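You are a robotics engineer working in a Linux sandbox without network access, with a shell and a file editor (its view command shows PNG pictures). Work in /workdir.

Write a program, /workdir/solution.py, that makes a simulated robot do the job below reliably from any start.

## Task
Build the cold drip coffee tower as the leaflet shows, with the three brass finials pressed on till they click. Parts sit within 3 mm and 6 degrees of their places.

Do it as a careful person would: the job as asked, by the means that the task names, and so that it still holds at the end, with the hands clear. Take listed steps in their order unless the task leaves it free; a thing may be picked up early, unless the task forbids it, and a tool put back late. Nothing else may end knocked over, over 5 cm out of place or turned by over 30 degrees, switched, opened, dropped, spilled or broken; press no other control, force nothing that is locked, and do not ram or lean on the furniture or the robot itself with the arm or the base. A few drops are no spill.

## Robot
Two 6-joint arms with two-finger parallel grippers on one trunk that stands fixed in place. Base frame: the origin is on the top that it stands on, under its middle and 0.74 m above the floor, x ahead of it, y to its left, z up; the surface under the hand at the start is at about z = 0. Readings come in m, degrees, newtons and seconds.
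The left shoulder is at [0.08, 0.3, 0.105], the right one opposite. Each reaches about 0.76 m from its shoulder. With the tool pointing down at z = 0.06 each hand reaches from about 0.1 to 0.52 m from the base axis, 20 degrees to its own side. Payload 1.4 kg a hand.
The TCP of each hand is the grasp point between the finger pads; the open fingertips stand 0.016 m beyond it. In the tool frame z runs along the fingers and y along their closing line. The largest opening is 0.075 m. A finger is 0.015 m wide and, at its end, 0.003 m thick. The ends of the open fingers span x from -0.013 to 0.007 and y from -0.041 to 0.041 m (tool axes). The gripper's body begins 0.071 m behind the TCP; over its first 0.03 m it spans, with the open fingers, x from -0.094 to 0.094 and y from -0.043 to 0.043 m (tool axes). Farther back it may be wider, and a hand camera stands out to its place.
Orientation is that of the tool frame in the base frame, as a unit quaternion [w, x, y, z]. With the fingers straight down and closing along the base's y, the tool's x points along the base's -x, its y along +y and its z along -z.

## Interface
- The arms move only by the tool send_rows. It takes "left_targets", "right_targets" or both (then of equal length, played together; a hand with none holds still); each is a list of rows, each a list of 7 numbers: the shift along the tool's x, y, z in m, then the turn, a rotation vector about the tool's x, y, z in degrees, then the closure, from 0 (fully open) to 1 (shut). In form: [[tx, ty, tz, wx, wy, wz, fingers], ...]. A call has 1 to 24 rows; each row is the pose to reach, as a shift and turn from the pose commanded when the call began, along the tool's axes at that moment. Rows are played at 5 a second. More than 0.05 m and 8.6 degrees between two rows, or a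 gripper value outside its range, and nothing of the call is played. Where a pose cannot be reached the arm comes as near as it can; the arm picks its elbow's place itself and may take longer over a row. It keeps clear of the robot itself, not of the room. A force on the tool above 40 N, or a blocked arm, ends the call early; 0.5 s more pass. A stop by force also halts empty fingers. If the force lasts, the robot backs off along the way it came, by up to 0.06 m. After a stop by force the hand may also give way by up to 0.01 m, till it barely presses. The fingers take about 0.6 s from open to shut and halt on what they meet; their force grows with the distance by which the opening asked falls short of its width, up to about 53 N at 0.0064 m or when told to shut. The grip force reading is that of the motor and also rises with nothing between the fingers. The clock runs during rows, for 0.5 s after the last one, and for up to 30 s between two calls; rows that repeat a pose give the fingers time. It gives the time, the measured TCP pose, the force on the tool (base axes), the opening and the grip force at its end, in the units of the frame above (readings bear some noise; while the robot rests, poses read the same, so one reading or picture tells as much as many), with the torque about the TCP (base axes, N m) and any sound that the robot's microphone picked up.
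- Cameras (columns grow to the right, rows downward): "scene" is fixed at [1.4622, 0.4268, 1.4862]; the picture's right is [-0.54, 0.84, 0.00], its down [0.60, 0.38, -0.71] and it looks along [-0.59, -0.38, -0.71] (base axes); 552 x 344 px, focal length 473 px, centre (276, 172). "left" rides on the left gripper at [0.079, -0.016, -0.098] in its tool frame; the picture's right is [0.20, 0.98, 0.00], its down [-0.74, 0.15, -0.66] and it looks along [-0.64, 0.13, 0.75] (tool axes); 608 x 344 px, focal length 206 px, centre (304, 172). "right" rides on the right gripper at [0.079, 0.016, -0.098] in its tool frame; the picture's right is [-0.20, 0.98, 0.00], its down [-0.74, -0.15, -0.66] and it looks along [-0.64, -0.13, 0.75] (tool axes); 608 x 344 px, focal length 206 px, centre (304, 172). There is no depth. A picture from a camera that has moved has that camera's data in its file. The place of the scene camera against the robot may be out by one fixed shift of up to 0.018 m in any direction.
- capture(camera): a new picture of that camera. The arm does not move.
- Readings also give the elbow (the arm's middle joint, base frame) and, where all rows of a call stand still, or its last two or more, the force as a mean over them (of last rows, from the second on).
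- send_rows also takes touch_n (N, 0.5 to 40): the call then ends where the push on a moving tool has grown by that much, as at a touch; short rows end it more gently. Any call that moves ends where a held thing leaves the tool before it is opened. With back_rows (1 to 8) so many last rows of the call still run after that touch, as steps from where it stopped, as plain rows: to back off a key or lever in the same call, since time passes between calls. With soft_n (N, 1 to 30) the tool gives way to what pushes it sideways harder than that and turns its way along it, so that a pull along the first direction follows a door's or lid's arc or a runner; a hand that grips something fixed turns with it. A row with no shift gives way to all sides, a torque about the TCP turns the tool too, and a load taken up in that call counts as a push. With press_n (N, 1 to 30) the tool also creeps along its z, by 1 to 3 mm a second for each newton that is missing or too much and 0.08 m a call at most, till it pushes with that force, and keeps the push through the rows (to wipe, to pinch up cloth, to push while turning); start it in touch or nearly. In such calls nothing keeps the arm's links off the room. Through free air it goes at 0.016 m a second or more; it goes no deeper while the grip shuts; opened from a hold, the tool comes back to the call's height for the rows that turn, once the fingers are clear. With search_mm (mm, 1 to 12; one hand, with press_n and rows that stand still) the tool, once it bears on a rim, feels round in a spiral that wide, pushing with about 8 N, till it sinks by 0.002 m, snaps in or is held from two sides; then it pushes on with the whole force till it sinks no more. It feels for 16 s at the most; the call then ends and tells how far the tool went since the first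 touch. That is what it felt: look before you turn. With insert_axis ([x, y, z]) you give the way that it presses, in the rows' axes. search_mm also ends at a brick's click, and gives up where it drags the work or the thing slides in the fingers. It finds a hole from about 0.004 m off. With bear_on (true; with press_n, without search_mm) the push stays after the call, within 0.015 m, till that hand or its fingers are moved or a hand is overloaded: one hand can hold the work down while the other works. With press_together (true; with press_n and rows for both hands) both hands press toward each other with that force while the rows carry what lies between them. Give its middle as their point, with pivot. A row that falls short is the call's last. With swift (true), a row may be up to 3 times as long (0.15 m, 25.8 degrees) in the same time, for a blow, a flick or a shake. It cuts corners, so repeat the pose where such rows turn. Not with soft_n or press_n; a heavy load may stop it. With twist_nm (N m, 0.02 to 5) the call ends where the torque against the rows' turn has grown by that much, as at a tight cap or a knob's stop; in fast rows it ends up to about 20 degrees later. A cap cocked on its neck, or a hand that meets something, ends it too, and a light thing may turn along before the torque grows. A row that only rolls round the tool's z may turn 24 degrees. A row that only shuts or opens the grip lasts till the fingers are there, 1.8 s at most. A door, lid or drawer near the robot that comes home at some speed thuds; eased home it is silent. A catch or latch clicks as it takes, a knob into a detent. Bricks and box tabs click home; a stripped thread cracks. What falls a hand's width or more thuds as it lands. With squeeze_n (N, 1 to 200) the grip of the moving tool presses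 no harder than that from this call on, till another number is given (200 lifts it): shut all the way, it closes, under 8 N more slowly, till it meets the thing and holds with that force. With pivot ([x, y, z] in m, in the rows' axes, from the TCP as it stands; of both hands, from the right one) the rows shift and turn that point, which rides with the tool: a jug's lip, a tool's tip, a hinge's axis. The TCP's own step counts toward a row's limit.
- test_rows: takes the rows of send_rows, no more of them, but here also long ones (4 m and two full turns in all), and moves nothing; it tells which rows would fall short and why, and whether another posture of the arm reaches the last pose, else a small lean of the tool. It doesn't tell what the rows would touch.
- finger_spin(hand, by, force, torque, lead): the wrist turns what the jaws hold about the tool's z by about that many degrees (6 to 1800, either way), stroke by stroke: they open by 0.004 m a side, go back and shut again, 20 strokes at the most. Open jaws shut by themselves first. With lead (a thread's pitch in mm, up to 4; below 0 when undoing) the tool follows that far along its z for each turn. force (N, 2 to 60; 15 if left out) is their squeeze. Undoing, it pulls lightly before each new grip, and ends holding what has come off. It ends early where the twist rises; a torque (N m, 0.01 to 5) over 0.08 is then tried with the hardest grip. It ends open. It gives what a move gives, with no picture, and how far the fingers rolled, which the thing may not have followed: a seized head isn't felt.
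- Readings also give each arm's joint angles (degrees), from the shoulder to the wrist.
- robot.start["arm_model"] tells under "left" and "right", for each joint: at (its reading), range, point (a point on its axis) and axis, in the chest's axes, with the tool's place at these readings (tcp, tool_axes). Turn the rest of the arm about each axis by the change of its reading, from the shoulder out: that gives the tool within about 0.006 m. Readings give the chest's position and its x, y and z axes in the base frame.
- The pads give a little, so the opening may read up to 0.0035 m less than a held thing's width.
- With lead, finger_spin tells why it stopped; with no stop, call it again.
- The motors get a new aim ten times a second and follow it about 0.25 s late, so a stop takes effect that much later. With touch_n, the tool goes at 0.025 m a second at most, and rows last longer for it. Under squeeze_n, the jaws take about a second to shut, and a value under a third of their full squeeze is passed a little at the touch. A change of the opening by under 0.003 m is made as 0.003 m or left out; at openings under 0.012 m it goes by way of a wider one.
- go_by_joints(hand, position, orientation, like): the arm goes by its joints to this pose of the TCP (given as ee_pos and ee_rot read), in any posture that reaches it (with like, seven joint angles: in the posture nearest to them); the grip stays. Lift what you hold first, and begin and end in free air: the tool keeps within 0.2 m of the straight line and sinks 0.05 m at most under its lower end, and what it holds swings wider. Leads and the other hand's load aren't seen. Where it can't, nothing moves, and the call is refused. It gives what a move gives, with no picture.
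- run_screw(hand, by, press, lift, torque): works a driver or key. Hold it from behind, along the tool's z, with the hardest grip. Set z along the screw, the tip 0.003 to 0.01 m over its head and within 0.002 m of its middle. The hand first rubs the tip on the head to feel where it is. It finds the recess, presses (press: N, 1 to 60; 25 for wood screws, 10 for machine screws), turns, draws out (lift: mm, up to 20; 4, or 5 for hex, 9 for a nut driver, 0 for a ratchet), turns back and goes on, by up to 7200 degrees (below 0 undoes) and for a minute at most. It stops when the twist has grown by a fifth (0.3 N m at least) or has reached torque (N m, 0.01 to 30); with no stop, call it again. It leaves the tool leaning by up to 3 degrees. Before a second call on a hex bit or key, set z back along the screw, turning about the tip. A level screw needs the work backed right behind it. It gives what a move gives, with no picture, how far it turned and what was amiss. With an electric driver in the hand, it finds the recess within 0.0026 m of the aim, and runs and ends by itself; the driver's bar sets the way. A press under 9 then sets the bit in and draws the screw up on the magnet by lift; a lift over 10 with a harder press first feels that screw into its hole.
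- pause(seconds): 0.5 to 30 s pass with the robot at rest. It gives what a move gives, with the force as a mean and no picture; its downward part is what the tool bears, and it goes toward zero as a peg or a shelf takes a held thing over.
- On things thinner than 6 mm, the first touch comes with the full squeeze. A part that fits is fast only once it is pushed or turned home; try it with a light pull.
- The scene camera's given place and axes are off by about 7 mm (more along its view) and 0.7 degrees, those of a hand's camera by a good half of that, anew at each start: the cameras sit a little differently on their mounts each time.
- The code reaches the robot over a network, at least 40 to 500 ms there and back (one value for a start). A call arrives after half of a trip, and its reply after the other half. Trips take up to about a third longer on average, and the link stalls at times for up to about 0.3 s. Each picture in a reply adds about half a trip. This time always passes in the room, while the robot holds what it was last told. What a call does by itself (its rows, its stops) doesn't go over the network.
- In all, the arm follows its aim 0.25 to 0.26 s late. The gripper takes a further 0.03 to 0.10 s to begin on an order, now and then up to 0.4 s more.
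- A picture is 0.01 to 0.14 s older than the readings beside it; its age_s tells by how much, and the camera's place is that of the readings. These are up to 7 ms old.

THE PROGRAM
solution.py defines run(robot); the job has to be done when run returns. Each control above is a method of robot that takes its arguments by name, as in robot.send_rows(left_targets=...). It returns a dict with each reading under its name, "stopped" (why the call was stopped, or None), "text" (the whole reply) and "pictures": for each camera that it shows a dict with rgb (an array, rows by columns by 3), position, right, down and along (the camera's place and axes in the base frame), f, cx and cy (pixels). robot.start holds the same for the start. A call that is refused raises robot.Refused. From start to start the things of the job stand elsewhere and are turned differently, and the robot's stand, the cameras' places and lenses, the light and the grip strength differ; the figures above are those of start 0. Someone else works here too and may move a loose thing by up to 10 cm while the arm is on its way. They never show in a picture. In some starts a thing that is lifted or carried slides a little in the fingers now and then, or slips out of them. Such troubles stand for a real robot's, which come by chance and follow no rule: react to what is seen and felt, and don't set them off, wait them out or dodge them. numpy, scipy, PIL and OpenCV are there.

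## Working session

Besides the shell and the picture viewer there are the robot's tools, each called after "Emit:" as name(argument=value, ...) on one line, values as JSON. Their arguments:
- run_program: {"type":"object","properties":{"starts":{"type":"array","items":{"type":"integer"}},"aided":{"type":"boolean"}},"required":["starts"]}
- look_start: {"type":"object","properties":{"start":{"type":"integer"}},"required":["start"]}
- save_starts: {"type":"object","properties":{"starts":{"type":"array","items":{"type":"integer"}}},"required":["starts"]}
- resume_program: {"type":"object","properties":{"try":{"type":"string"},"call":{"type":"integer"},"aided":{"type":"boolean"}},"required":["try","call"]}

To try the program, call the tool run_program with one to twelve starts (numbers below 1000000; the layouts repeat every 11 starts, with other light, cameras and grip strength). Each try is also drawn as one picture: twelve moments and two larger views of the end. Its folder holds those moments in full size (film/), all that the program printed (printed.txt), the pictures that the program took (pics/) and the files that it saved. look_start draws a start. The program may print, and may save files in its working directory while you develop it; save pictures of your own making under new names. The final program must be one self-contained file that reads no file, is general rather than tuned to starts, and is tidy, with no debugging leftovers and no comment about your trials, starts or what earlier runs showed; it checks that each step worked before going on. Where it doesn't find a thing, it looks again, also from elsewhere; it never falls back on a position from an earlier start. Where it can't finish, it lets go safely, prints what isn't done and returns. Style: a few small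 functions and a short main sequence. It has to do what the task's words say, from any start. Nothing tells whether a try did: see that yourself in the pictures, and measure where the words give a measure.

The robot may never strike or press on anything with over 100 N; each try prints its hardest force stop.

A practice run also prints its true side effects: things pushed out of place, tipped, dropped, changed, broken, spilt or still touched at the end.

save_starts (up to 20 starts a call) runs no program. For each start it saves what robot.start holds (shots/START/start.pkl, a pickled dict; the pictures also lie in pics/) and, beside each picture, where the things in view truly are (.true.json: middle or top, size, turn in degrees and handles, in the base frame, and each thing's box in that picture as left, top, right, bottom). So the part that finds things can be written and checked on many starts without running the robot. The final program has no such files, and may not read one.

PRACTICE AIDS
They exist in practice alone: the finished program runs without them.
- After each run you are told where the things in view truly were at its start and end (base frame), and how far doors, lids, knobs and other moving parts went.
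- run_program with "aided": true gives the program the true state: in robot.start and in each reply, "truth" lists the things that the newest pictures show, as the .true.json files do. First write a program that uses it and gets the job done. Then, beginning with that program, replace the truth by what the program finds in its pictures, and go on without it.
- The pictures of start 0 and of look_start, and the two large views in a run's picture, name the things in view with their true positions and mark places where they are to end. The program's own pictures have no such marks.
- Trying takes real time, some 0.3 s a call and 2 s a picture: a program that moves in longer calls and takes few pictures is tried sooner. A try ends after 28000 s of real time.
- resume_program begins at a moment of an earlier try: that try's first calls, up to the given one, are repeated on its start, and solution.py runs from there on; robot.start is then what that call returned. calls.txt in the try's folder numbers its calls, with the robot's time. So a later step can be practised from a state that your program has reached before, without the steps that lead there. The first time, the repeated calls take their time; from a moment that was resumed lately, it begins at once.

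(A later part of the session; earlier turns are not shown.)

Emit:
run_program(starts=[166,177,123,124,125,126,127,128,129,130,131,132])

```text
start 166: the program ran to its end; ended at 2407 s after 1167 calls; force stops 0; side effects: tower lid on the floor; picture: runs/072_start166/film.png
truly, at the start (base frame, m): tower base middle [0.219, -0.272, 0.012], turned 81.0 degrees; drip dish middle [0.428, -0.171, 0.008], turned 99.0 degrees; small carafe middle [0.303, -0.104, 0.044], turned 74.0 degrees; white funnel middle [0.204, -0.096, 0.012], turned 115.0 degrees; pale post middle [0.241, -0.617, 0.091], turned 99.0 degrees; dark post middle [0.249, -0.667, 0.091], turned 99.0 degrees; pale post middle [0.191, -0.625, 0.091], turned 99.0 degrees; dark post middle [0.199, -0.675, 0.091], turned 99.0 degrees; pale post middle [0.142, -0.633, 0.091], turned 99.0 degrees; dark post middle [0.15, -0.683, 0.091], turned 99.0 degrees; tower shelf middle [0.403, -0.516, 0.006], turned 101.0 degrees; tower shelf middle [0.165, -0.475, 0.006], turned 93.0 degrees; coffee cylinder middle [0.436, 0.003, 0.048], turned 103.0 degrees; steel filter middle [0.335, 0.007, 0.031], turned 76.0 degrees; red spreader middle [0.189, 0.018, 0.01], turned 89.0 degrees; water globe middle [0.397, 0.11, 0.049], turned 104.0 degrees
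truly, at the end (base frame, m): tower base middle [0.257, -0.252, 0.012], turned 56.0 degrees; drip dish middle [0.27, -0.262, 0.027], turned 82.0 degrees; small carafe middle [0.27, -0.261, 0.066], turned 41.0 degrees; white funnel middle [0.271, -0.261, 0.114], turned 66.0 degrees; pale post middle [0.266, -0.33, 0.093], turned 103.0 degrees; dark post middle [0.266, -0.33, 0.23], turned -124.0 degrees; pale post middle [0.214, -0.224, 0.093], turned 162.0 degrees; dark post middle [0.331, -0.231, 0.23], turned -125.0 degrees; pale post middle [0.332, -0.231, 0.093], turned 100.0 degrees; dark post middle [0.214, -0.224, 0.23], turned -108.0 degrees; tower shelf middle [0.269, -0.278, 0.282], turned 176.0 degrees; tower shelf middle [0.256, -0.253, 0.155], turned 56.0 degrees; coffee cylinder middle [0.271, -0.262, 0.189], turned 69.0 degrees; steel filter middle [0.271, -0.263, 0.196], turned 45.0 degrees; red spreader middle [0.272, -0.262, 0.239], turned 28.0 degrees; water globe middle [0.27, -0.261, 0.321], turned 66.0 degrees
upper shelf: the part has slipped out of the fingers
globe: the globe is not where it was
needle: out of reach
needle: the needle needs another hold
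needle: the lid is not where it was
needle: a lid is gone from the tower
needle: there is no way to hold the lid
needle: there is no way to hold the lid
needle: there is no way to hold the lid
needle: there is no way to hold the lid
Not done: needle
cpu 395 real 1937

start 177: the program ran to its end; ended at 1405 s after 823 calls; force stops 0; side effects: none; picture: runs/072_start177/film.png
truly, at the start (base frame, m): tower base middle [0.219, -0.272, 0.012], turned 81.0 degrees; drip dish middle [0.428, -0.171, 0.008], turned 99.0 degrees; white funnel middle [0.204, -0.096, 0.012], turned 115.0 degrees; pale post middle [0.241, -0.617, 0.091], turned 99.0 degrees; dark post middle [0.249, -0.667, 0.091], turned 99.0 degrees; pale post middle [0.191, -0.625, 0.091], turned 99.0 degrees; dark post middle [0.199, -0.675, 0.091], turned 99.0 degrees; pale post middle [0.142, -0.633, 0.091], turned 99.0 degrees; dark post middle [0.15, -0.683, 0.091], turned 99.0 degrees; tower shelf middle [0.403, -0.516, 0.006], turned 101.0 degrees; tower shelf middle [0.165, -0.475, 0.006], turned 93.0 degrees; coffee cylinder middle [0.436, 0.003, 0.048], turned 103.0 degrees; steel filter middle [0.335, 0.007, 0.031], turned 76.0 degrees; water globe middle [0.397, 0.11, 0.049], turned 104.0 degrees; globe lid middle [0.193, 0.134, 0.009], turned 58.0 degrees; drip needle middle [0.103, -0.691, 0.065], turned 99.0 degrees
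truly, at the end (base frame, m): tower base middle [0.262, -0.25, 0.012], turned 56.0 degrees; drip dish middle [0.276, -0.26, 0.027], turned 82.0 degrees; small carafe middle [0.275, -0.258, 0.066], turned 40.0 degrees; white funnel middle [0.274, -0.259, 0.114], turned 66.0 degrees; pale post middle [0.27, -0.327, 0.093], turned 100.0 degrees; dark post middle [0.27, -0.327, 0.23], turned -94.0 degrees; pale post middle [0.337, -0.23, 0.093], turned 101.0 degrees; dark post middle [0.337, -0.23, 0.23], turned -125.0 degrees; pale post middle [0.219, -0.221, 0.093], turned 175.0 degrees; dark post middle [0.219, -0.221, 0.23], turned -92.0 degrees; tower shelf middle [0.274, -0.276, 0.282], turned 176.0 degrees; tower shelf middle [0.262, -0.249, 0.155], turned 55.0 degrees; coffee cylinder middle [0.276, -0.259, 0.189], turned 69.0 degrees; steel filter middle [0.276, -0.259, 0.196], turned 42.0 degrees; red spreader middle [0.275, -0.26, 0.239], turned 25.0 degrees; water globe middle [0.274, -0.259, 0.321], turned 70.0 degrees
The tower is built.
cpu 165 real 1150

start 123: the program ran to its end; ended at 1404 s after 893 calls; force stops 0; side effects: none; picture: runs/072_start123/film.png
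truly, at the start (base frame, m): tower base middle [0.298, -0.283, 0.012], turned 87.0 degrees; drip dish middle [0.414, -0.106, 0.008], turned 89.0 degrees; white funnel middle [0.128, -0.193, 0.012], turned 62.0 degrees; pale post middle [0.226, -0.615, 0.091], turned 105.0 degrees; dark post middle [0.239, -0.663, 0.091], turned 105.0 degrees; pale post middle [0.177, -0.628, 0.091], turned 105.0 degrees; dark post middle [0.19, -0.676, 0.091], turned 105.0 degrees; pale post middle [0.129, -0.641, 0.091], turned 105.0 degrees; dark post middle [0.142, -0.689, 0.091], turned 105.0 degrees; tower shelf middle [0.386, -0.496, 0.006], turned 87.0 degrees; tower shelf middle [0.208, -0.475, 0.006], turned 90.0 degrees; coffee cylinder middle [0.445, -0.005, 0.048], turned 103.0 degrees; steel filter middle [0.318, -0.013, 0.031], turned 68.0 degrees; red spreader middle [0.201, 0.007, 0.01], turned 98.0 degrees; water globe middle [0.405, 0.136, 0.049], turned 75.0 degrees; globe lid middle [0.191, 0.121, 0.009], turned 116.0 degrees
truly, at the end (base frame, m): tower base middle [0.294, -0.276, 0.012], turned 78.0 degrees; drip dish middle [0.309, -0.279, 0.027], turned 61.0 degrees; small carafe middle [0.31, -0.28, 0.066], turned 72.0 degrees; pale post middle [0.331, -0.345, 0.093], turned 78.0 degrees; dark post middle [0.331, -0.344, 0.23], turned -102.0 degrees; dark post middle [0.356, -0.23, 0.23], turned -101.0 degrees; pale post middle [0.356, -0.23, 0.093], turned 123.0 degrees; dark post middle [0.244, -0.265, 0.23], turned -117.0 degrees; tower shelf middle [0.294, -0.276, 0.282], turned 78.0 degrees; tower shelf middle [0.294, -0.276, 0.155], turned 77.0 degrees; coffee cylinder middle [0.31, -0.28, 0.189], turned 77.0 degrees; steel filter middle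 [0.311, -0.28, 0.196], turned 27.0 degrees; red spreader middle [0.31, -0.28, 0.239], turned 39.0 degrees; water globe middle [0.311, -0.28, 0.321], turned 33.0 degrees; globe lid middle [0.31, -0.279, 0.372], turned 37.0 degrees; drip needle middle [0.31, -0.279, 0.338], turned -173.0 degrees
The tower is built.
cpu 179 real 1232

start 124: the program ran to its end; ended at 1314 s after 879 calls; force stops 0; side effects: none; picture: runs/072_start124/film.png
truly, at the start (base frame, m): tower base middle [0.24, -0.267, 0.012], turned 101.0 degrees; drip dish middle [0.398, -0.137, 0.008], turned 84.0 degrees; small carafe middle [0.294, -0.092, 0.044], turned 98.0 degrees; pale post middle [0.359, -0.615, 0.091], turned 86.0 degrees; dark post middle [0.356, -0.664, 0.091], turned 86.0 degrees; pale post middle [0.31, -0.611, 0.091], turned 86.0 degrees; dark post middle [0.306, -0.661, 0.091], turned 86.0 degrees; pale post middle [0.26, -0.607, 0.091], turned 86.0 degrees; dark post middle [0.256, -0.657, 0.091], turned 86.0 degrees; tower shelf middle [0.411, -0.471, 0.006], turned 96.0 degrees; tower shelf middle [0.217, -0.481, 0.006], turned 90.0 degrees; coffee cylinder middle [0.391, 0.05, 0.048], turned 94.0 degrees; steel filter middle [0.298, 0.016, 0.031], turned 107.0 degrees; red spreader middle [0.146, 0.017, 0.01], turned 101.0 degrees; water globe middle [0.4, 0.15, 0.049], turned 82.0 degrees; globe lid middle [0.144, 0.107, 0.009], turned 63.0 degrees
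truly, at the end (base frame, m): tower base middle [0.286, -0.274, 0.012], turned 126.0 degrees; drip dish middle [0.3, -0.265, 0.027], turned 74.0 degrees; small carafe middle [0.299, -0.263, 0.066], turned 60.0 degrees; pale post middle [0.361, -0.292, 0.093], turned 126.0 degrees; dark post middle [0.244, -0.303, 0.23], turned 141.0 degrees; pale post middle [0.292, -0.196, 0.093], turned 111.0 degrees; dark post middle [0.293, -0.197, 0.23], turned 112.0 degrees; pale post middle [0.244, -0.303, 0.093], turned 171.0 degrees; dark post middle [0.361, -0.291, 0.23], turned 81.0 degrees; tower shelf middle [0.285, -0.273, 0.282], turned 126.0 degrees; tower shelf middle [0.286, -0.274, 0.155], turned 125.0 degrees; coffee cylinder middle [0.3, -0.264, 0.189], turned 54.0 degrees; steel filter middle [0.301, -0.264, 0.196], turned 68.0 degrees; red spreader middle [0.3, -0.264, 0.239], turned -42.0 degrees; water globe middle [0.299, -0.263, 0.321], turned 42.0 degrees; globe lid middle [0.298, -0.263, 0.372], turned -55.0 degrees
The tower is built.
cpu 162 real 1130

start 125: the program ran to its end; ended at 1280 s after 821 calls; force stops 0; side effects: none; picture: runs/072_start125/film.png
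truly, at the start (base frame, m): tower base middle [0.253, -0.288, 0.012], turned 87.0 degrees; drip dish middle [0.451, -0.189, 0.008], turned 92.0 degrees; small carafe middle [0.277, -0.106, 0.044], turned 70.0 degrees; white funnel middle [0.159, -0.109, 0.012], turned 74.0 degrees; pale post middle [0.243, -0.641, 0.091], turned 96.0 degrees; dark post middle [0.248, -0.691, 0.091], turned 96.0 degrees; pale post middle [0.193, -0.646, 0.091], turned 96.0 degrees; dark post middle [0.198, -0.696, 0.091], turned 96.0 degrees; pale post middle [0.144, -0.651, 0.091], turned 96.0 degrees; dark post middle [0.148, -0.701, 0.091], turned 96.0 degrees; tower shelf middle [0.397, -0.514, 0.006], turned 84.0 degrees; tower shelf middle [0.19, -0.507, 0.006], turned 91.0 degrees; coffee cylinder middle [0.443, -0.058, 0.048], turned 75.0 degrees; steel filter middle [0.297, 0.019, 0.031], turned 65.0 degrees; red spreader middle [0.191, 0.018, 0.01], turned 71.0 degrees; water globe middle [0.408, 0.143, 0.049], turned 69.0 degrees
truly, at the end (base frame, m): tower base middle [0.289, -0.275, 0.012], turned 63.0 degrees; drip dish middle [0.303, -0.283, 0.027], turned 65.0 degrees; small carafe middle [0.303, -0.283, 0.066], turned 30.0 degrees; pale post middle [0.307, -0.351, 0.093], turned 95.0 degrees; dark post middle [0.243, -0.251, 0.23], turned -177.0 degrees; pale post middle [0.243, -0.252, 0.093], turned 154.0 degrees; dark post middle [0.361, -0.247, 0.23], turned 123.0 degrees; pale post middle [0.361, -0.246, 0.093], turned 107.0 degrees; dark post middle [0.306, -0.35, 0.23], turned 92.0 degrees; tower shelf middle [0.288, -0.275, 0.282], turned 62.0 degrees; tower shelf middle [0.304, -0.3, 0.155], turned -178.0 degrees; coffee cylinder middle [0.303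, -0.283, 0.189], turned 48.0 degrees; steel filter middle [0.302, -0.283, 0.196], turned 8.0 degrees; red spreader middle [0.303, -0.282, 0.239], turned 1.0 degrees; water globe middle [0.303, -0.282, 0.321], turned 11.0 degrees; globe lid middle [0.302, -0.283, 0.372], turned 6.0 degrees
lid: the part has slipped out of the fingers
The tower is built.
cpu 162 real 1092

start 126: the program ran to its end; ended at 329 s after 245 calls; force stops 0; side effects: none; picture: runs/072_start126/film.png
truly, at the start (base frame, m): tower base middle [0.231, -0.28, 0.012], turned 100.0 degrees; drip dish middle [0.335, -0.112, 0.008], turned 84.0 degrees; small carafe middle [0.196, -0.09, 0.044], turned 98.0 degrees; white funnel middle [0.003, -0.172, 0.012], turned 61.0 degrees; pale post middle [0.164, -0.597, 0.091], turned 92.0 degrees; dark post middle [0.166, -0.647, 0.091], turned 92.0 degrees; dark post middle [0.116, -0.649, 0.091], turned 92.0 degrees; pale post middle [0.064, -0.6, 0.091], turned 92.0 degrees; dark post middle [0.066, -0.65, 0.091], turned 92.0 degrees; tower shelf middle [0.299, -0.496, 0.006], turned 87.0 degrees; tower shelf middle [0.108, -0.475, 0.006], turned 90.0 degrees; coffee cylinder middle [0.314, -0.013, 0.048], turned 93.0 degrees; steel filter middle [0.21, 0.017, 0.031], turned 78.0 degrees; red spreader middle [0.1, -0.004, 0.01], turned 118.0 degrees; water globe middle [0.325, 0.098, 0.049], turned 62.0 degrees; globe lid middle [0.105, 0.079, 0.009], turned 90.0 degrees
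truly, at the end (base frame, m): tower base middle [0.274, -0.286, 0.012], turned 123.0 degrees; drip dish middle [0.287, -0.278, 0.027], turned 56.0 degrees; small carafe middle [0.287, -0.278, 0.066], turned 39.0 degrees; white funnel middle [0.003, -0.172, 0.012], turned 61.0 degrees; pale post middle [0.164, -0.597, 0.091], turned 92.0 degrees; dark post middle [0.166, -0.647, 0.091], turned 92.0 degrees; pale post middle [0.114, -0.599, 0.091], turned 92.0 degrees; dark post middle [0.116, -0.649, 0.091], turned 92.0 degrees; pale post middle [0.064, -0.6, 0.091], turned 92.0 degrees; dark post middle [0.066, -0.65, 0.091], turned 92.0 degrees; tower shelf middle [0.299, -0.496, 0.006], turned 87.0 degrees; tower shelf middle [0.108, -0.475, 0.006], turned 90.0 degrees; coffee cylinder middle [0.314, -0.013, 0.048], turned 93.0 degrees; steel filter middle [0.21, 0.017, 0.031], turned 78.0 degrees; red spreader middle [0.1, -0.004, 0.01], turned 118.0 degrees; water globe middle [0.325, 0.098, 0.049], turned 62.0 degrees
funnel: the arm fell short
funnel: the arm fell short
funnel: the arm fell short
funnel: the arm fell short
funnel: the arm fell short
funnel: the arm fell short
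funnel: the arm fell short
funnel: the arm fell short
Not done: funnel, pale post 1, pale post 2, pale post 3, lower shelf, coffee cylinder, filter, spreader, dark post 1, dark post 2, dark post 3, upper shelf, finial 1, finial 2, finial 3, globe, lid, needle
cpu 48 real 324

start 127: the program ran to its end; ended at 1204 s after 776 calls; force stops 0; side effects: none; picture: runs/072_start127/film.png
truly, at the start (base frame, m): tower base middle [0.305, -0.274, 0.012], turned 92.0 degrees; drip dish middle [0.394, -0.122, 0.008], turned 94.0 degrees; small carafe middle [0.291, -0.117, 0.044], turned 73.0 degrees; white funnel middle [0.199, -0.107, 0.012], turned 81.0 degrees; pale post middle [0.268, -0.6, 0.091], turned 92.0 degrees; dark post middle [0.27, -0.65, 0.091], turned 92.0 degrees; pale post middle [0.218, -0.602, 0.091], turned 92.0 degrees; dark post middle [0.22, -0.652, 0.091], turned 92.0 degrees; pale post middle [0.168, -0.604, 0.091], turned 92.0 degrees; dark post middle [0.17, -0.654, 0.091], turned 92.0 degrees; tower shelf middle [0.396, -0.493, 0.006], turned 93.0 degrees; tower shelf middle [0.184, -0.465, 0.006], turned 90.0 degrees; coffee cylinder middle [0.416, -0.024, 0.048], turned 101.0 degrees; red spreader middle [0.155, 0.013, 0.01], turned 110.0 degrees; water globe middle [0.395, 0.108, 0.049], turned 114.0 degrees; globe lid middle [0.264, 0.096, 0.009], turned 92.0 degrees
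truly, at the end (base frame, m): tower base middle [0.305, -0.274, 0.012], turned 92.0 degrees; drip dish middle [0.322, -0.273, 0.027], turned 65.0 degrees; small carafe middle [0.322, -0.273, 0.066], turned 30.0 degrees; pale post middle [0.358, -0.331, 0.093], turned 93.0 degrees; dark post middle [0.254, -0.277, 0.23], turned 154.0 degrees; pale post middle [0.254, -0.277, 0.093], turned 152.0 degrees; dark post middle [0.353, -0.213, 0.23], turned 152.0 degrees; pale post middle [0.353, -0.213, 0.093], turned 136.0 degrees; dark post middle [0.358, -0.331, 0.23], turned 122.0 degrees; tower shelf middle [0.305, -0.274, 0.282], turned 93.0 degrees; tower shelf middle [0.331, -0.287, 0.155], turned -148.0 degrees; coffee cylinder middle [0.321, -0.273, 0.189], turned 61.0 degrees; steel filter middle [0.322, -0.273, 0.196], turned 55.0 degrees; red spreader middle [0.322, -0.273, 0.239], turned -54.0 degrees; water globe middle [0.323, -0.273, 0.321], turned 69.0 degrees; globe lid middle [0.322, -0.274, 0.372], turned 37.0 degrees
The tower is built.
cpu 162 real 1081

start 128: the program ran to its end; ended at 1319 s after 782 calls; force stops 0; side effects: none; picture: runs/072_start128/film.png
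truly, at the start (base frame, m): tower base middle [0.26, -0.216, 0.012], turned 96.0 degrees; drip dish middle [0.404, -0.051, 0.008], turned 74.0 degrees; small carafe middle [0.438, -0.177, 0.044], turned 86.0 degrees; pale post middle [0.305, -0.578, 0.091], turned 120.0 degrees; dark post middle [0.33, -0.621, 0.091], turned 120.0 degrees; pale post middle [0.262, -0.603, 0.091], turned 120.0 degrees; dark post middle [0.287, -0.646, 0.091], turned 120.0 degrees; pale post middle [0.219, -0.628, 0.091], turned 120.0 degrees; dark post middle [0.244, -0.671, 0.091], turned 120.0 degrees; tower shelf middle [0.447, -0.346, 0.006], turned 83.0 degrees; tower shelf middle [0.226, -0.43, 0.006], turned 97.0 degrees; coffee cylinder middle [0.488, 0.07, 0.048], turned 94.0 degrees; steel filter middle [0.371, 0.051, 0.031], turned 117.0 degrees; red spreader middle [0.27, 0.026, 0.01], turned 60.0 degrees; water globe middle [0.47, 0.159, 0.049], turned 88.0 degrees; globe lid middle [0.211, 0.167, 0.009], turned 93.0 degrees
truly, at the end (base frame, m): tower base middle [0.257, -0.211, 0.012], turned 72.0 degrees; drip dish middle [0.273, -0.215, 0.027], turned 25.0 degrees; small carafe middle [0.273, -0.216, 0.066], turned 99.0 degrees; pale post middle [0.324, -0.171, 0.093], turned -168.0 degrees; dark post middle [0.287, -0.282, 0.23], turned -108.0 degrees; dark post middle [0.324, -0.171, 0.23], turned -108.0 degrees; pale post middle [0.287, -0.282, 0.093], turned -92.0 degrees; dark post middle [0.208, -0.195, 0.23], turned -93.0 degrees; tower shelf middle [0.258, -0.211, 0.282], turned 72.0 degrees; tower shelf middle [0.276, -0.232, 0.155], turned -169.0 degrees; coffee cylinder middle [0.274, -0.216, 0.189], turned 76.0 degrees; steel filter middle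 [0.275, -0.217, 0.196], turned 103.0 degrees; water globe middle [0.274, -0.215, 0.321], turned 114.0 degrees; globe lid middle [0.273, -0.215, 0.372], turned 26.0 degrees; drip needle middle [0.273, -0.215, 0.338], turned -138.0 degrees; brass finial middle [0.287, -0.282, 0.302], turned -160.0 degrees
The tower is built.
cpu 158 real 1105

start 129: the program ran to its end; ended at 1327 s after 827 calls; force stops 0; side effects: none; picture: runs/072_start129/film.png
truly, at the start (base frame, m): tower base middle [0.245, -0.266, 0.012], turned 95.0 degrees; drip dish middle [0.429, -0.214, 0.008], turned 107.0 degrees; small carafe middle [0.274, -0.114, 0.044], turned 106.0 degrees; white funnel middle [0.111, -0.158, 0.012], turned 81.0 degrees; pale post middle [0.354, -0.635, 0.091], turned 78.0 degrees; dark post middle [0.344, -0.684, 0.091], turned 78.0 degrees; pale post middle [0.305, -0.625, 0.091], turned 78.0 degrees; dark post middle [0.295, -0.673, 0.091], turned 78.0 degrees; pale post middle [0.257, -0.614, 0.091], turned 78.0 degrees; dark post middle [0.246, -0.663, 0.091], turned 78.0 degrees; tower shelf middle [0.42, -0.451, 0.006], turned 91.0 degrees; tower shelf middle [0.182, -0.468, 0.006], turned 99.0 degrees; coffee cylinder middle [0.435, -0.042, 0.048], turned 94.0 degrees; red spreader middle [0.102, -0.073, 0.01], turned 100.0 degrees; water globe middle [0.373, 0.141, 0.049], turned 112.0 degrees; globe lid middle [0.158, 0.077, 0.009], turned 94.0 degrees
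truly, at the end (base frame, m): tower base middle [0.285, -0.269, 0.012], turned 118.0 degrees; drip dish middle [0.3, -0.26, 0.027], turned 103.0 degrees; small carafe middle [0.3, -0.261, 0.066], turned 74.0 degrees; white funnel middle [0.3, -0.26, 0.114], turned 63.0 degrees; pale post middle [0.358, -0.297, 0.093], turned 119.0 degrees; dark post middle [0.357, -0.297, 0.23], turned -107.0 degrees; pale post middle [0.24, -0.292, 0.093], turned 177.0 degrees; dark post middle [0.241, -0.292, 0.23], turned 134.0 degrees; dark post middle [0.302, -0.194, 0.23], turned 147.0 degrees; tower shelf middle [0.285, -0.269, 0.155], turned 118.0 degrees; tower shelf middle [0.285, -0.269, 0.282], turned 118.0 degrees; coffee cylinder middle [0.3, -0.261, 0.189], turned 76.0 degrees; steel filter middle [0.3, -0.261, 0.196], turned 36.0 degrees; red spreader middle [0.301, -0.261, 0.239], turned -23.0 degrees; water globe middle [0.301, -0.262, 0.321], turned 67.0 degrees; globe lid middle [0.301, -0.261, 0.372], turned 2.0 degrees
lower shelf: the part has slipped out of the fingers
filter: the filter is not where it was
upper shelf: the shelf is not where it was
The tower is built.
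cpu 177 real 1148

start 130: the program ran to its end; ended at 1342 s after 847 calls; force stops 0; side effects: none; picture: runs/072_start130/film.png
truly, at the start (base frame, m): tower base middle [0.232, -0.283, 0.012], turned 93.0 degrees; drip dish middle [0.286, -0.115, 0.008], turned 79.0 degrees; small carafe middle [0.176, -0.121, 0.044], turned 112.0 degrees; white funnel middle [-0.048, -0.234, 0.012], turned 69.0 degrees; pale post middle [0.249, -0.635, 0.091], turned 100.0 degrees; dark post middle [0.257, -0.684, 0.091], turned 100.0 degrees; pale post middle [0.2, -0.643, 0.091], turned 100.0 degrees; dark post middle [0.208, -0.693, 0.091], turned 100.0 degrees; pale post middle [0.15, -0.652, 0.091], turned 100.0 degrees; dark post middle [0.159, -0.701, 0.091], turned 100.0 degrees; tower shelf middle [0.284, -0.476, 0.006], turned 93.0 degrees; tower shelf middle [0.074, -0.477, 0.006], turned 86.0 degrees; coffee cylinder middle [0.313, 0.005, 0.048], turned 85.0 degrees; steel filter middle [0.198, 0.001, 0.031], turned 101.0 degrees; water globe middle [0.316, 0.106, 0.049], turned 82.0 degrees; globe lid middle [0.077, 0.082, 0.009], turned 75.0 degrees
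truly, at the end (base frame, m): tower base middle [0.273, -0.265, 0.012], turned 68.0 degrees; drip dish middle [0.288, -0.27, 0.027], turned 43.0 degrees; small carafe middle [0.288, -0.272, 0.066], turned 47.0 degrees; pale post middle [0.298, -0.339, 0.093], turned 100.0 degrees; dark post middle [0.299, -0.339, 0.23], turned -112.0 degrees; pale post middle [0.342, -0.23, 0.093], turned -97.0 degrees; dark post middle [0.342, -0.23, 0.23], turned -110.0 degrees; pale post middle [0.225, -0.247, 0.093], turned 173.0 degrees; dark post middle [0.226, -0.246, 0.23], turned -112.0 degrees; tower shelf middle [0.274, -0.266, 0.282], turned 68.0 degrees; tower shelf middle [0.291, -0.288, 0.155], turned -172.0 degrees; coffee cylinder middle [0.288, -0.271, 0.189], turned 52.0 degrees; steel filter middle [0.289, -0.271, 0.196], turned 49.0 degrees; water globe middle [0.289, -0.272, 0.321], turned 30.0 degrees; globe lid middle [0.288, -0.273, 0.372], turned -99.0 degrees; drip needle middle [0.288, -0.272, 0.338], turned -159.0 degrees
carafe: the carafe is not where it was
The tower is built.
cpu 162 real 1127

start 131: the program ran to its end; ended at 1332 s after 760 calls; force stops 0; side effects: none; picture: runs/072_start131/film.png
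truly, at the start (base frame, m): tower base middle [0.307, -0.285, 0.012], turned 95.0 degrees; drip dish middle [0.412, -0.109, 0.008], turned 98.0 degrees; small carafe middle [0.292, -0.085, 0.044], turned 90.0 degrees; white funnel middle [0.135, -0.096, 0.012], turned 68.0 degrees; pale post middle [0.28, -0.614, 0.091], turned 104.0 degrees; dark post middle [0.291, -0.663, 0.091], turned 104.0 degrees; pale post middle [0.231, -0.626, 0.091], turned 104.0 degrees; dark post middle [0.243, -0.674, 0.091], turned 104.0 degrees; pale post middle [0.182, -0.638, 0.091], turned 104.0 degrees; dark post middle [0.194, -0.686, 0.091], turned 104.0 degrees; tower shelf middle [0.404, -0.485, 0.006], turned 91.0 degrees; tower shelf middle [0.13, -0.473, 0.006], turned 89.0 degrees; coffee cylinder middle [0.388, -0.008, 0.048], turned 86.0 degrees; steel filter middle [0.295, 0.02, 0.031], turned 100.0 degrees; red spreader middle [0.173, 0.016, 0.01], turned 86.0 degrees; water globe middle [0.351, 0.139, 0.049], turned 90.0 degrees
truly, at the end (base frame, m): tower base middle [0.307, -0.285, 0.012], turned 95.0 degrees; drip dish middle [0.324, -0.284, 0.027], turned 57.0 degrees; small carafe middle [0.325, -0.284, 0.066], turned 52.0 degrees; pale post middle [0.363, -0.339, 0.093], turned 96.0 degrees; dark post middle [0.363, -0.339, 0.23], turned -85.0 degrees; pale post middle [0.353, -0.222, 0.093], turned 141.0 degrees; dark post middle [0.353, -0.222, 0.23], turned -84.0 degrees; pale post middle [0.256, -0.29, 0.093], turned -175.0 degrees; dark post middle [0.256, -0.29, 0.23], turned -115.0 degrees; tower shelf middle [0.308, -0.286, 0.282], turned 95.0 degrees; tower shelf middle [0.334, -0.298, 0.155], turned -145.0 degrees; coffee cylinder middle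 [0.324, -0.284, 0.189], turned 49.0 degrees; steel filter middle [0.324, -0.283, 0.196], turned 47.0 degrees; red spreader middle [0.324, -0.284, 0.239], turned 2.0 degrees; water globe middle [0.324, -0.284, 0.321], turned 34.0 degrees; globe lid middle [0.325, -0.285, 0.372], turned 13.0 degrees
finial 1: the finial is not where it was
The tower is built.
cpu 155 real 1110

start 132: the program ran to its end; ended at 1377 s after 888 calls; force stops 0; side effects: none; picture: runs/072_start132/film.png
truly, at the start (base frame, m): tower base middle [0.26, -0.222, 0.012], turned 88.0 degrees; drip dish middle [0.482, -0.194, 0.008], turned 124.0 degrees; small carafe middle [0.336, -0.058, 0.044], turned 60.0 degrees; white funnel middle [0.221, -0.066, 0.012], turned 111.0 degrees; pale post middle [0.345, -0.621, 0.091], turned 77.0 degrees; dark post middle [0.334, -0.67, 0.091], turned 77.0 degrees; pale post middle [0.297, -0.61, 0.091], turned 77.0 degrees; dark post middle [0.285, -0.659, 0.091], turned 77.0 degrees; pale post middle [0.248, -0.599, 0.091], turned 77.0 degrees; dark post middle [0.237, -0.647, 0.091], turned 77.0 degrees; tower shelf middle [0.448, -0.403, 0.006], turned 79.0 degrees; tower shelf middle [0.228, -0.442, 0.006], turned 87.0 degrees; coffee cylinder middle [0.463, -0.049, 0.048], turned 75.0 degrees; red spreader middle [0.189, 0.04, 0.01], turned 107.0 degrees; water globe middle [0.433, 0.149, 0.049], turned 73.0 degrees; globe lid middle [0.225, 0.161, 0.009], turned 119.0 degrees
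truly, at the end (base frame, m): tower base middle [0.267, -0.214, 0.012], turned 68.0 degrees; drip dish middle [0.283, -0.22, 0.027], turned 115.0 degrees; small carafe middle [0.282, -0.22, 0.066], turned 38.0 degrees; white funnel middle [0.282, -0.219, 0.114], turned 74.0 degrees; pale post middle [0.291, -0.288, 0.093], turned 114.0 degrees; dark post middle [0.22, -0.195, 0.23], turned -172.0 degrees; pale post middle [0.22, -0.194, 0.093], turned -159.0 degrees; dark post middle [0.336, -0.179, 0.23], turned 129.0 degrees; pale post middle [0.336, -0.179, 0.093], turned 110.0 degrees; dark post middle [0.291, -0.288, 0.23], turned 97.0 degrees; tower shelf middle [0.267, -0.214, 0.282], turned 68.0 degrees; tower shelf middle [0.284, -0.237, 0.155], turned -172.0 degrees; coffee cylinder middle [0.282, -0.22, 0.189], turned 86.0 degrees; steel filter middle [0.283, -0.22, 0.196], turned 66.0 degrees; red spreader middle [0.281, -0.22, 0.239], turned 67.0 degrees; water globe middle [0.282, -0.22, 0.321], turned 98.0 degrees
finial 3: the part has slipped out of the fingers
finial 3: no free way for the arm
finial 3: the finial needs another hold
The tower is built.
cpu 210 real 1198
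```

```bash
cd /workdir; sed -n '/STEP funnel/,$p' runs/072_start126/say.txt | cut -c1-260 | head -40; echo; sed -n '/STEP lid/,$p' runs/072_start166/say.txt | cut -c1-220 | head -70; grep -E "drag |dragged" runs/072_start*/say.txt | cut -c1-200
```

```text
[128 199s 266r] STEP funnel
[129 204s 268r] choose funnel [20.      0.8258  1.1941] [ 0.0042 -0.1694  0.    ] 0
[133 214s 273r] pick [0.92 0.92] [  0.2   1.   29.9  -0.8 -10.    6.8]
[135 216s 274r] resting 0.4 [-0.3 -0.   0.6  1.  -0.5 -0.4]
[137 219s 275r] resting 0.3 [-0.6  0.4  0.9  2.4 -0.4 -0.6]
[138 219s 275r] TEXT right hand out of reach, approached as far as the arm can: row 1 (row 1: the arm would meet the robot's body; short by 0.004 m and 1.0 degrees)
[138 219s 275r] TROUBLE funnel the arm fell short 
[141 223s 277r] choose funnel [20.      0.886   1.1944] [ 0.0053 -0.1685  0.    ] 0
[143 225s 277r] renewed [0.1 0.  0.2 0.1 0.  0.1]
[145 226s 278r] pick [0.95 0.95] [  0.8   0.8  29.2 -10.   -6.8   3.3]
[147 228s 279r] resting 0.4 [-0.4  0.6  0.7  0.7 -0.4 -0.3]
[149 230s 279r] resting 0.0 [-0.6  0.7  1.2  1.7 -0.3 -0.7]
[150 231s 279r] TEXT right hand out of reach, approached as far as the arm can: row 1 (row 1: the arm would meet the robot's body; short by 0.003 m and 0.0 degrees)
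[150 231s 279r] TROUBLE funnel the arm fell short 
[153 234s 281r] choose funnel [20.      0.6354  1.1725] [ 0.0069 -0.1667  0.    ] 0
[155 236s 281r] renewed [ 0.   0.1  0.1  0.2 -0.1  0. ]
[157 237s 282r] pick [0.94 0.94] [ 0.5  0.6 30.2 -6.   3.5 -1.4]
[159 240s 283r] resting 0.0 [0.5 0.7 0.9 0.3 0.3 0.5]
[161 242s 284r] resting 0.3 [ 0.2  0.5  1.4  1.2 -0.   0.5]
[163 243s 284r] resting 0.5 [-0.3  0.3  1.6  2.6 -0.5  0.2]
[164 243s 285r] pick [0.94 0.94] [-4.1  6.  15.2 27.6 14.6 -1.2]
[165 244s 285r] TEXT right hand out of reach, approached as far as the arm can: row 1 (row 1: the arm would meet the robot's body; short by 0.005 m and 1.0 degrees)
[165 244s 285r] TROUBLE funnel the arm fell short 
[168 248s 286r] choose funnel [20.      0.9134  1.0569] [ 0.0073 -0.1644  0.    ] 0
[170 250s 287r] renewed [ 0.1  0.1  0.1  0.2 -0.2  0. ]
[172 250s 288r] pick [0.94 0.94] [-0.1  0.2 30.  -0.  -1.6 -8.1]
[174 253s 288r] resting 0.1 [ 0.   0.2  0.5  1.1 -0.2 -0.2]
[176 255s 289r] resting 0.3 [-0.1  0.3  0.9  2.4  0.1  0.2]
[178 257s 290r] resting 0.3 [-0.1  0.4  1.1  3.6  0.1  0. ]
[179 257s 290r] pick [0.9 0.9] [-5.   5.5 15.  19.2 20.3 -1.5]
[180 258s 291r] TEXT right hand out of reach, approached as far as the arm can: row 1 (row 1: the arm would meet the robot's body; short by 0.004 m and 1.0 degrees)
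[180 258s 291r] TROUBLE funnel the arm fell short 
[183 261s 292r] choose funnel [20.      0.6988  1.0938] [ 0.0084 -0.1623  0.    ] 0
[185 263s 293r] renewed [0.1 0.  0.  0.2 0.  0. ]
[187 264s 294r] pick [0.94 0.94] [-0.2 -0.7 31.5 -5.7 -3.   0.9]
[189 266s 294r] resting 0.3 [0.6 0.3 0.9 0.7 0.2 0.5]
[191 268s 295r] resting 0.2 [ 0.5  0.4  1.3  1.9 -0.4  0.9]
[193 270s 295r] resting 0.0 [-0.1  0.4  1.7  2.8 -1.1  0.8]
[194 270s 296r] pick [0.97 0.97] [-3.2  6.4 16.  30.7 11.2  1.5]
[195 271s 296r] TEXT right hand out of reach, approached as far as the arm can: row 1 (row 1: the arm would meet the robot's body; short by 0.005 m and 1.0 degrees)

[736 1180s 1026r] STEP lid
[738 1187s 1028r] choose lid [50.      1.1858  0.8525] [0.1987 0.1298 0.    ] 0
[742 1195s 1032r] pick [0.76 0.76] [-1.  -1.2 27.9  4.3 -9.1 -2.9]
[744 1196s 1033r] pick [0.8 0.8] [-0.7  1.1 11.5  6.1 -0.2  3.9]
[746 1199s 1034r] closed 0.0547 [-0.2  0.2 -0.2 -2.5  3.5 -6. ]
[748 1201s 1035r] lifted 0.0547 0.73 [-0.1 -0.1 -0.6 -2.   3.   7.3]
[754 1216s 1045r] hover [0.83 0.73 0.67 0.88] [-2.8  2.  31.5] 6.1 sd [0.5 0.3 0.2] lag [-0.4  0.2 -0.4 -0.  -0.5 -0.5]
[759 1220s 1049r] near [0.56 0.88 0.53 0.72] [ 1.6 -0.6  9.7] 1.7 sd [0.4 0.2 0.2] lag [-0.4 -0.2 -0.  -0.5 -0.5 -0.1]
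[764 1223s 1053r] near [0.65 0.86 0.59 0.78] [ 0.8 -2.1  9.9] 1.8 sd [0.3 0.2 0.2] lag [ 0.3  0.1 -0.2 -0.4  0.1  0. ]
[769 1226s 1056r] near [0.74 0.69 0.55 0.84] [-0.3  0.4 10.3] 1.9 sd [0.3 0.1 0.1] lag [ 1.1  0.2 -0.7  0.1  1.   0.9]
[772 1229s 1060r] down [0.49 0.88 0.6  0.74] [-0.2 -0.3  0.5] 0.8 sd [0.4 0.2 0.2] lag [-0.3  0.1 -0.4 -0.  -0.5 -0.1]
[776 1233s 1063r] after [0.68 0.98 0.52 0.77] [-0.1 -0.   0.1] 0.8 sd [0.3 0.2 0.1] lag [-0.  -0.2  0.7 -0.6 -0.3 -0.1]
[776 1233s 1063r] STEP needle
[778 1241s 1067r] choose needle [87.      1.1774  0.2424] [ 0.1054 -0.6837  0.003 ] 2
[782 1251s 1072r] pick [ nan 0.74] [ 1.4  6.4 41.8 13.2 -5.  12.1]
[785 1254s 1073r] pick [ nan 0.77] [-0.7 -0.5 14.5  1.6  8.6  0.7]
[787 1256s 1074r] closed 0.0189 [-0.  -0.1 -0.7  3.4  0.4 -0.4]
[789 1260s 1076r] rise 29.1 1.2 [0.7, 0.1, -1.5]
[791 1262s 1078r] lifted 0.0189 0.77 [ 0.3  0.3 -0.4  1.3 -1.2 -9. ]
[797 1279s 1090r] hover [ nan 0.66 0.89 0.76] [  3.1   0.1 129. ] 2.8 sd [0.7 2.7 0.7] lag [ 0.6 -0.5  0.6 -1.7  0.5  0.8]
[802 1286s 1096r] near [ nan 0.68 0.88 0.72] [ -1.   -1.8 108.4] 0.9 sd [0.6 2.2 0.6] lag [ 1.  -0.4  0.6 -1.7  0.9  0.9]
[805 1290s 1101r] near2 [ nan 0.67 0.85 0.9 ] [ -1.6  -1.8 109.8] 1.9 sd [0.9 0.9 0.5] lag [ 0.6 -0.3  0.4 -1.   0.5  0.2]
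[810 1294s 1104r] near [ nan 0.65 0.78 0.9 ] [  1.   -0.8 107. ] 0.5 sd [0.9 0.9 0.5] lag [ 0.3  0.3 -0.6 -0.8  0.2  0.1]
[814 1303s 1112r] near2 [ nan 0.67 0.84 0.79] [  1.9   0.2 107.2] 1.9 sd [0.4 0.4 0.4] lag [ 0.3  0.3 -0.6 -0.7  0.1  0.1]
[819 1309s 1118r] slide? [0.61 0.63 0.61 0.62 0.26 0.21 0.16 0.13] 2.3
[819 1309s 1119r] near [ nan 0.72 0.74 0.65] [  5.6  -0.3 108.3] 2.9 sd [1.2 1.1 0.8] lag [ 1.9  0.6 -1.3  1.4  1.8 -1.1]
[823 1319s 1125r] near2 [ nan 0.73 0.93 0.78] [  4.7  -3.6 105.2] 3.2 sd [0.5 0.7 0.4] lag [ 2.2  0.5 -1.   0.9  2.1 -0.9]
[826 1321s 1129r] down [ nan 0.76 0.94 0.83] [-1.2  0.7 90.5] 0.7 sd [0.8 1.2 0.4] lag [ 0.9  0.2 -0.9  1.   0.7 -1. ]
[829 1324s 1136r] down [0.7  0.73 0.8  0.86] [ 0.9 -1.4 56.4] 1.1 sd [0.3 0.2 0.3] lag [ 0.3  0.1 -0.7 -1.1  0.   0.4]
[832 1328s 1145r] down [0.39 0.72 0.42 0.5 ] [-2.8  0.5 42.9] 1.7 sd [0.7 0.9 0.8] lag [ 1.9  0.  -0.5  3.3  2.  -2.7]
[840 1347s 1175r] resting 8.3 [-0.   0.2 -0.4 -0.6 -0.1  0.4]
[843 1347s 1177r] near [ nan 0.68 0.78 0.75] [  4.8   2.2 110.5] 0.8 sd [1.1 1.3 0.7] lag [ 3.   1.1 -3.1  3.6  3.1 -3.1]
[847 1356s 1194r] near2 [ nan 0.75 0.79 0.53] [  3.9   0.4 112.7] 1.1 sd [0.5 0.6 0.6] lag [ 3.   0.9 -2.3  3.9  3.1 -2.2]
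[852 1362s 1204r] slide? [0.65 0.68 0.69 0.72 0.58 0.57 0.28 0.2 ] -1.9
[852 1362s 1204r] near [ nan 0.68 0.69 0.81] [ -1.4   2.3 101.6] 3.3 sd [1.1 1.3 0.4] lag [-0.2  0.2 -0.9  0.8 -0.2 -0.8]
[856 1370s 1227r] slide? [0.54 0.67 0.42 0.66 0.32 0.6  0.23 0.23] 3.2
[856 1370s 1227r] near2 [ nan 0.64 0.85 0.77] [  1.5  -0.4 102.7] 3.2 sd [0.7 1.  0.6] lag [ 0.4  0.4 -1.2  1.3  0.5 -1.3]
[859 1375s 1235r] resting 0.1 [ 1.9  0.7 -1.3  5.5  2.1 -2.6]
[861 1378s 1241r] resting 0.0 [ 2.4  1.4 -0.5  4.4  2.2 -0.7]
[863 1378s 1243r] slide? [0.52 0.41 0.45 0.5  0.38 0.54 0.28 0.15] 1.2
[863 1378s 1243r] near [ nan 0.68 0.79 0.75] [  6.9  -8.2 106.1] 2.1 sd [1.1 1.8 0.8] lag [ 2.4  1.4 -0.5  4.4  2.2 -0.7]
[867 1386s 1258r] slide? [0.62 0.63 0.66 0.6  0.64 0.44 0.45 0.36] -2.3
[867 1386s 1258r] near2 [ nan 0.61 0.81 0.77] [  5.3  -6.5 103. ] 2.4 sd [0.8 1.3 0.5] lag [ 2.4  1.3 -0.5  4.5  2.2 -0.9]
[870 1391s 1269r] slide? [0.38 0.59 0.59 0.54 0.19 0.17 0.16 0.19] -0.6
[870 1391s 1269r] down [ nan 0.71 0.3  0.74] [-6.4  4.6 87.2] 4.3 sd [0.9 1.4 0.5] lag [ 0.   0.1 -0.2 -0.5 -0.4  0.1]
[890 1471s 1398r] near [ nan 0.52 0.07 0.44] [-27.  -16.8  84.4] 80.6 sd [1.6 1.9 1.3] lag [-0.2 -0.2 -0.1 -0.6  0.7 -1.2]
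[894 1482s 1406r] near2 [ nan 0.56 0.17 0.24] [-27.  -16.   85.2] 80.7 sd [2.  2.4 1.5] lag [ 0.1 -0.1 -0.2 -0.1  0.6 -0.6]
[894 1482s 1406r] TROUBLE needle out of reach 
[896 1492s 1412r] TEXT heard: thud, thud, thud
[897 1493s 1455r] free place 106 2.780751547503913
[906 1538s 1475r] laid 0.6104513064133015 [ 0.2915 -0.1065  0.0024] 86.04873227726397
[906 1538s 1475r] TROUBLE needle the needle needs another hold 
[909 1542s 1477r] choose needle [85.      1.0093  0.1487] [ 0.2915 -0.1065  0.0024] 86
[912 1547s 1480r] pick [0.59 0.59] [ -1.2 -33.2   1.8   2.6 -10.3  -1.5]
[914 1548s 1481r] pick [0.6 0.6] [  1.6 -13.4   0.3   4.    1.1  -5.5]
[917 1551s 1482r] closed 0.0189 [-0.1 -0.1  0.8 -0.7  1.2 -2.6]
[919 1553s 1483r] lifted 0.0189 0.65 [ -2.2   0.5   0.   -8.5 -27.9  -3.9]
[926 1577s 1498r] hover [ nan 0.65 0.33 0.85] [ -3.8  -9.1 120.6] 2.4 sd [2.  3.3 1.2] lag [ 0.8 -0.2  0.3 -1.6  1.2 -0.3]
[926 1577s 1498r] TROUBLE needle the lid is not where it was 
[934 1600s 1512r] hover [ nan 0.67 0.3  0.76] [  8.1   3.4 125. ] 12.8 sd [2.2 5.  1.6] lag [-3.  -0.6  1.  -3.  -3.  -1.5]
[934 1600s 1549r] free place 36 2.779991682430166
[945 1655s 1572r] laid 0.5931372549019608 [ 0.2923 -0.4255  0.0024] 86.04873227726397
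[945 1655s 1572r] TROUBLE needle a lid is gone from the tower 
[951 1684s 1603r] find lid:0.27@0.336,-0.244,0.026 L0 lid:0.20@0.208,-0.342,0.161 L0 lid:0.18@0.343,-0.206,0.000 L0 lid:0.18@0.208,-0.243,0.178 L180 lid:0.15@0.307,-0.347,0.161 L0 lid:0.15@0.223,-0.302,0.161 L0 lid:0.13@
[987 1796s 1657r] find lid:0.51@0.041,-0.007,0.000 L0 lid:0.40@0.218,-0.214,0.025 L0 lid:0.36@0.091,0.260,0.000 L0 lid:0.29@0.081,-0.235,0.000 L0 lid:0.23@0.232,-0.200,0.025 L0 lid:0.22@0.217,-0.346,0.160 L0 lid:0.19@0.2
[988 1808s 1660r] TROUBLE needle there is no way to hold the lid 
[1007 1872s 1688r] find lid:0.55@0.035,-0.007,0.000 L0 lid:0.44@0.038,0.008,0.000 L0 lid:0.30@0.035,0.002,0.017 L180 lid:0.27@0.054,-0.208,0.000 L0 lid:0.26@0.027,0.030,0.017 L180 lid:0.25@0.206,-0.210,0.025 L0 lid:0.22@
[1045 1995s 1744r] find lid:0.57@0.034,-0.001,0.000 L0 lid:0.56@0.032,-0.006,0.000 L0 lid:0.42@0.027,0.023,0.000 L0 lid:0.33@0.080,0.215,0.000 L0 lid:0.32@0.282,-0.238,0.025 L0 lid:0.29@0.083,0.252,0.000 L0 lid:0.29@0.03
[1046 2005s 1747r] TROUBLE needle there is no way to hold the lid 
[1069 2091s 1784r] find lid:0.46@0.037,0.013,0.000 L0 lid:0.42@0.034,-0.002,0.000 L0 lid:0.37@0.024,0.027,0.000 L0 lid:0.30@0.035,0.005,0.017 L180 lid:0.26@0.011,0.037,0.000 L0 lid:0.22@0.076,-0.203,0.000 L0 lid:0.13@0.0
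runs/072_start123/say.txt:[28 103s 187r] drag 1.0 [ 0.3127 -0.2835  0.    ] [ 0.      0.      0.      0.      0.     -0.1745]
runs/072_start123/say.txt:[45 124s 196r] dragged 0.8240343347639485 [ 0.3113 -0.286   0.    ] [ 0.307  -0.2824  0.    ] [-0.0004  0.0056  0.      0.      0.      0.0176]
runs/072_start123/say.txt:[45 124s 196r] drag 1.26693794214781 [ 0.307  -0.2824  0.    ] [ 0.0003 -0.0056  0.      0.      0.     -0.0176]
runs/072_start123/say.txt:[64 145s 206r] dragged 0.7688888888888888 [ 0.3081 -0.2775  0.    ] [ 0.3078 -0.2774  0.    ] [-0.0006  0.0058  0.      0.      0.      0.0211]
runs/072_start124/say.txt:[26 92s 172r] drag 1.2897777478738601 [ 0.2591 -0.2659  0.    ] [ 0.0104 -0.0386  0.      0.      0.      0.4363]
runs/072_start124/say.txt:[62 134s 190r] dragged 0.8427947598253275 [ 0.2602 -0.2632  0.    ] [ 0.3011 -0.2634  0.    ] [ 0.0022 -0.0012  0.      0.      0.     -0.0165]
runs/072_start125/say.txt:[30 107s 184r] drag 1.2897777478730552 [ 0.272  -0.2915  0.    ] [ 0.0255 -0.0255  0.      0.      0.     -0.4363]
runs/072_start125/say.txt:[64 145s 200r] dragged 0.8634361233480177 [ 0.2724 -0.2885  0.    ] [ 0.3088 -0.2817  0.    ] [ 0.0004 -0.0018  0.      0.      0.      0.0094]
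runs/072_start126/say.txt:[23 73s 180r] drag 1.2897777478738601 [ 0.2488 -0.2761  0.    ] [ 0.0104 -0.0386  0.      0.      0.      0.4363]
runs/072_start126/say.txt:[54 108s 197r] dragged 0.7619047619047619 [ 0.2489 -0.2727  0.    ] [ 0.2878 -0.2762  0.    ] [ 0.0003  0.0009  0.      0.      0.     -0.0345]
runs/072_start128/say.txt:[22 76s 184r] drag 1.2897777478086603 [ 0.2812 -0.2197  0.    ] [ 0.0028 -0.0028  0.      0.      0.     -0.4363]
runs/072_start128/say.txt:[50 112s 200r] dragged 0.8693693693693694 [ 0.2803 -0.2152  0.    ] [ 0.2789 -0.2171  0.    ] [-0.006   0.0008  0.      0.      0.      0.0309]
runs/072_start128/say.txt:[50 112s 200r] drag 1.134205519778909 [ 0.2789 -0.2171  0.    ] [ 0.006  -0.001   0.      0.      0.     -0.0309]
runs/072_start128/say.txt:[68 137s 210r] dragged 0.874439461883408 [ 0.275  -0.2166  0.    ] [ 0.2753 -0.216   0.    ] [-0.0054  0.001   0.      0.      0.      0.019 ]
runs/072_start129/say.txt:[24 74s 178r] drag 1.299999999986686 [ 0.2635 -0.2669  0.    ] [ 0.02   -0.0346  0.      0.      0.      0.4363]
runs/072_start129/say.txt:[59 115s 197r] dragged 0.7391304347826086 [ 0.2618 -0.2639  0.    ] [ 0.2995 -0.2602  0.    ] [ 0.0006  0.0022  0.      0.      0.     -0.0325]
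runs/072_start130/say.txt:[26 86s 182r] drag 1.2897777478738601 [ 0.2536 -0.286   0.    ] [ 0.0283 -0.0283  0.      0.      0.     -0.4363]
runs/072_start130/say.txt:[65 132s 203r] dragged 0.7991266375545851 [ 0.2547 -0.2823  0.    ] [ 0.2926 -0.267   0.    ] [0.0016 0.0021 0.     0.     0.     0.0094]
runs/072_start132/say.txt:[18 63s 148r] drag 1.2897777478448824 [ 0.277  -0.2254  0.    ] [ 0.0057 -0.0057  0.      0.      0.     -0.3491]
runs/072_start132/say.txt:[39 91s 163r] dragged 0.8760683760683761 [ 0.2734 -0.2216  0.    ] [ 0.2785 -0.2185  0.    ] [-0.0013  0.0028  0.      0.      0.     -0.0088]
runs/072_start166/say.txt:[26 86s 190r] drag 1.2598076211238014 [ 0.2374 -0.2773  0.    ] [ 0.0346 -0.02    0.      0.      0.     -0.4363]
runs/072_start166/say.txt:[59 126s 206r] dragged 0.8728070175438597 [ 0.2354 -0.2741  0.    ] [ 0.271  -0.2611  0.    ] [-0.002   0.0002  0.      0.      0.      0.0107]
runs/072_start177/say.txt:[24 78s 184r] drag 1.2598076211238014 [ 0.2441 -0.2799  0.    ] [ 0.0346 -0.02    0.      0.      0.     -0.4363]
runs/072_start177/say.txt:[60 124s 202r] dragged 0.9227467811158798 [ 0.2395 -0.275   0.    ] [ 0.2795 -0.2608  0.    ] [ 0.0024 -0.0003  0.      0.      0.     -0.0042]
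```

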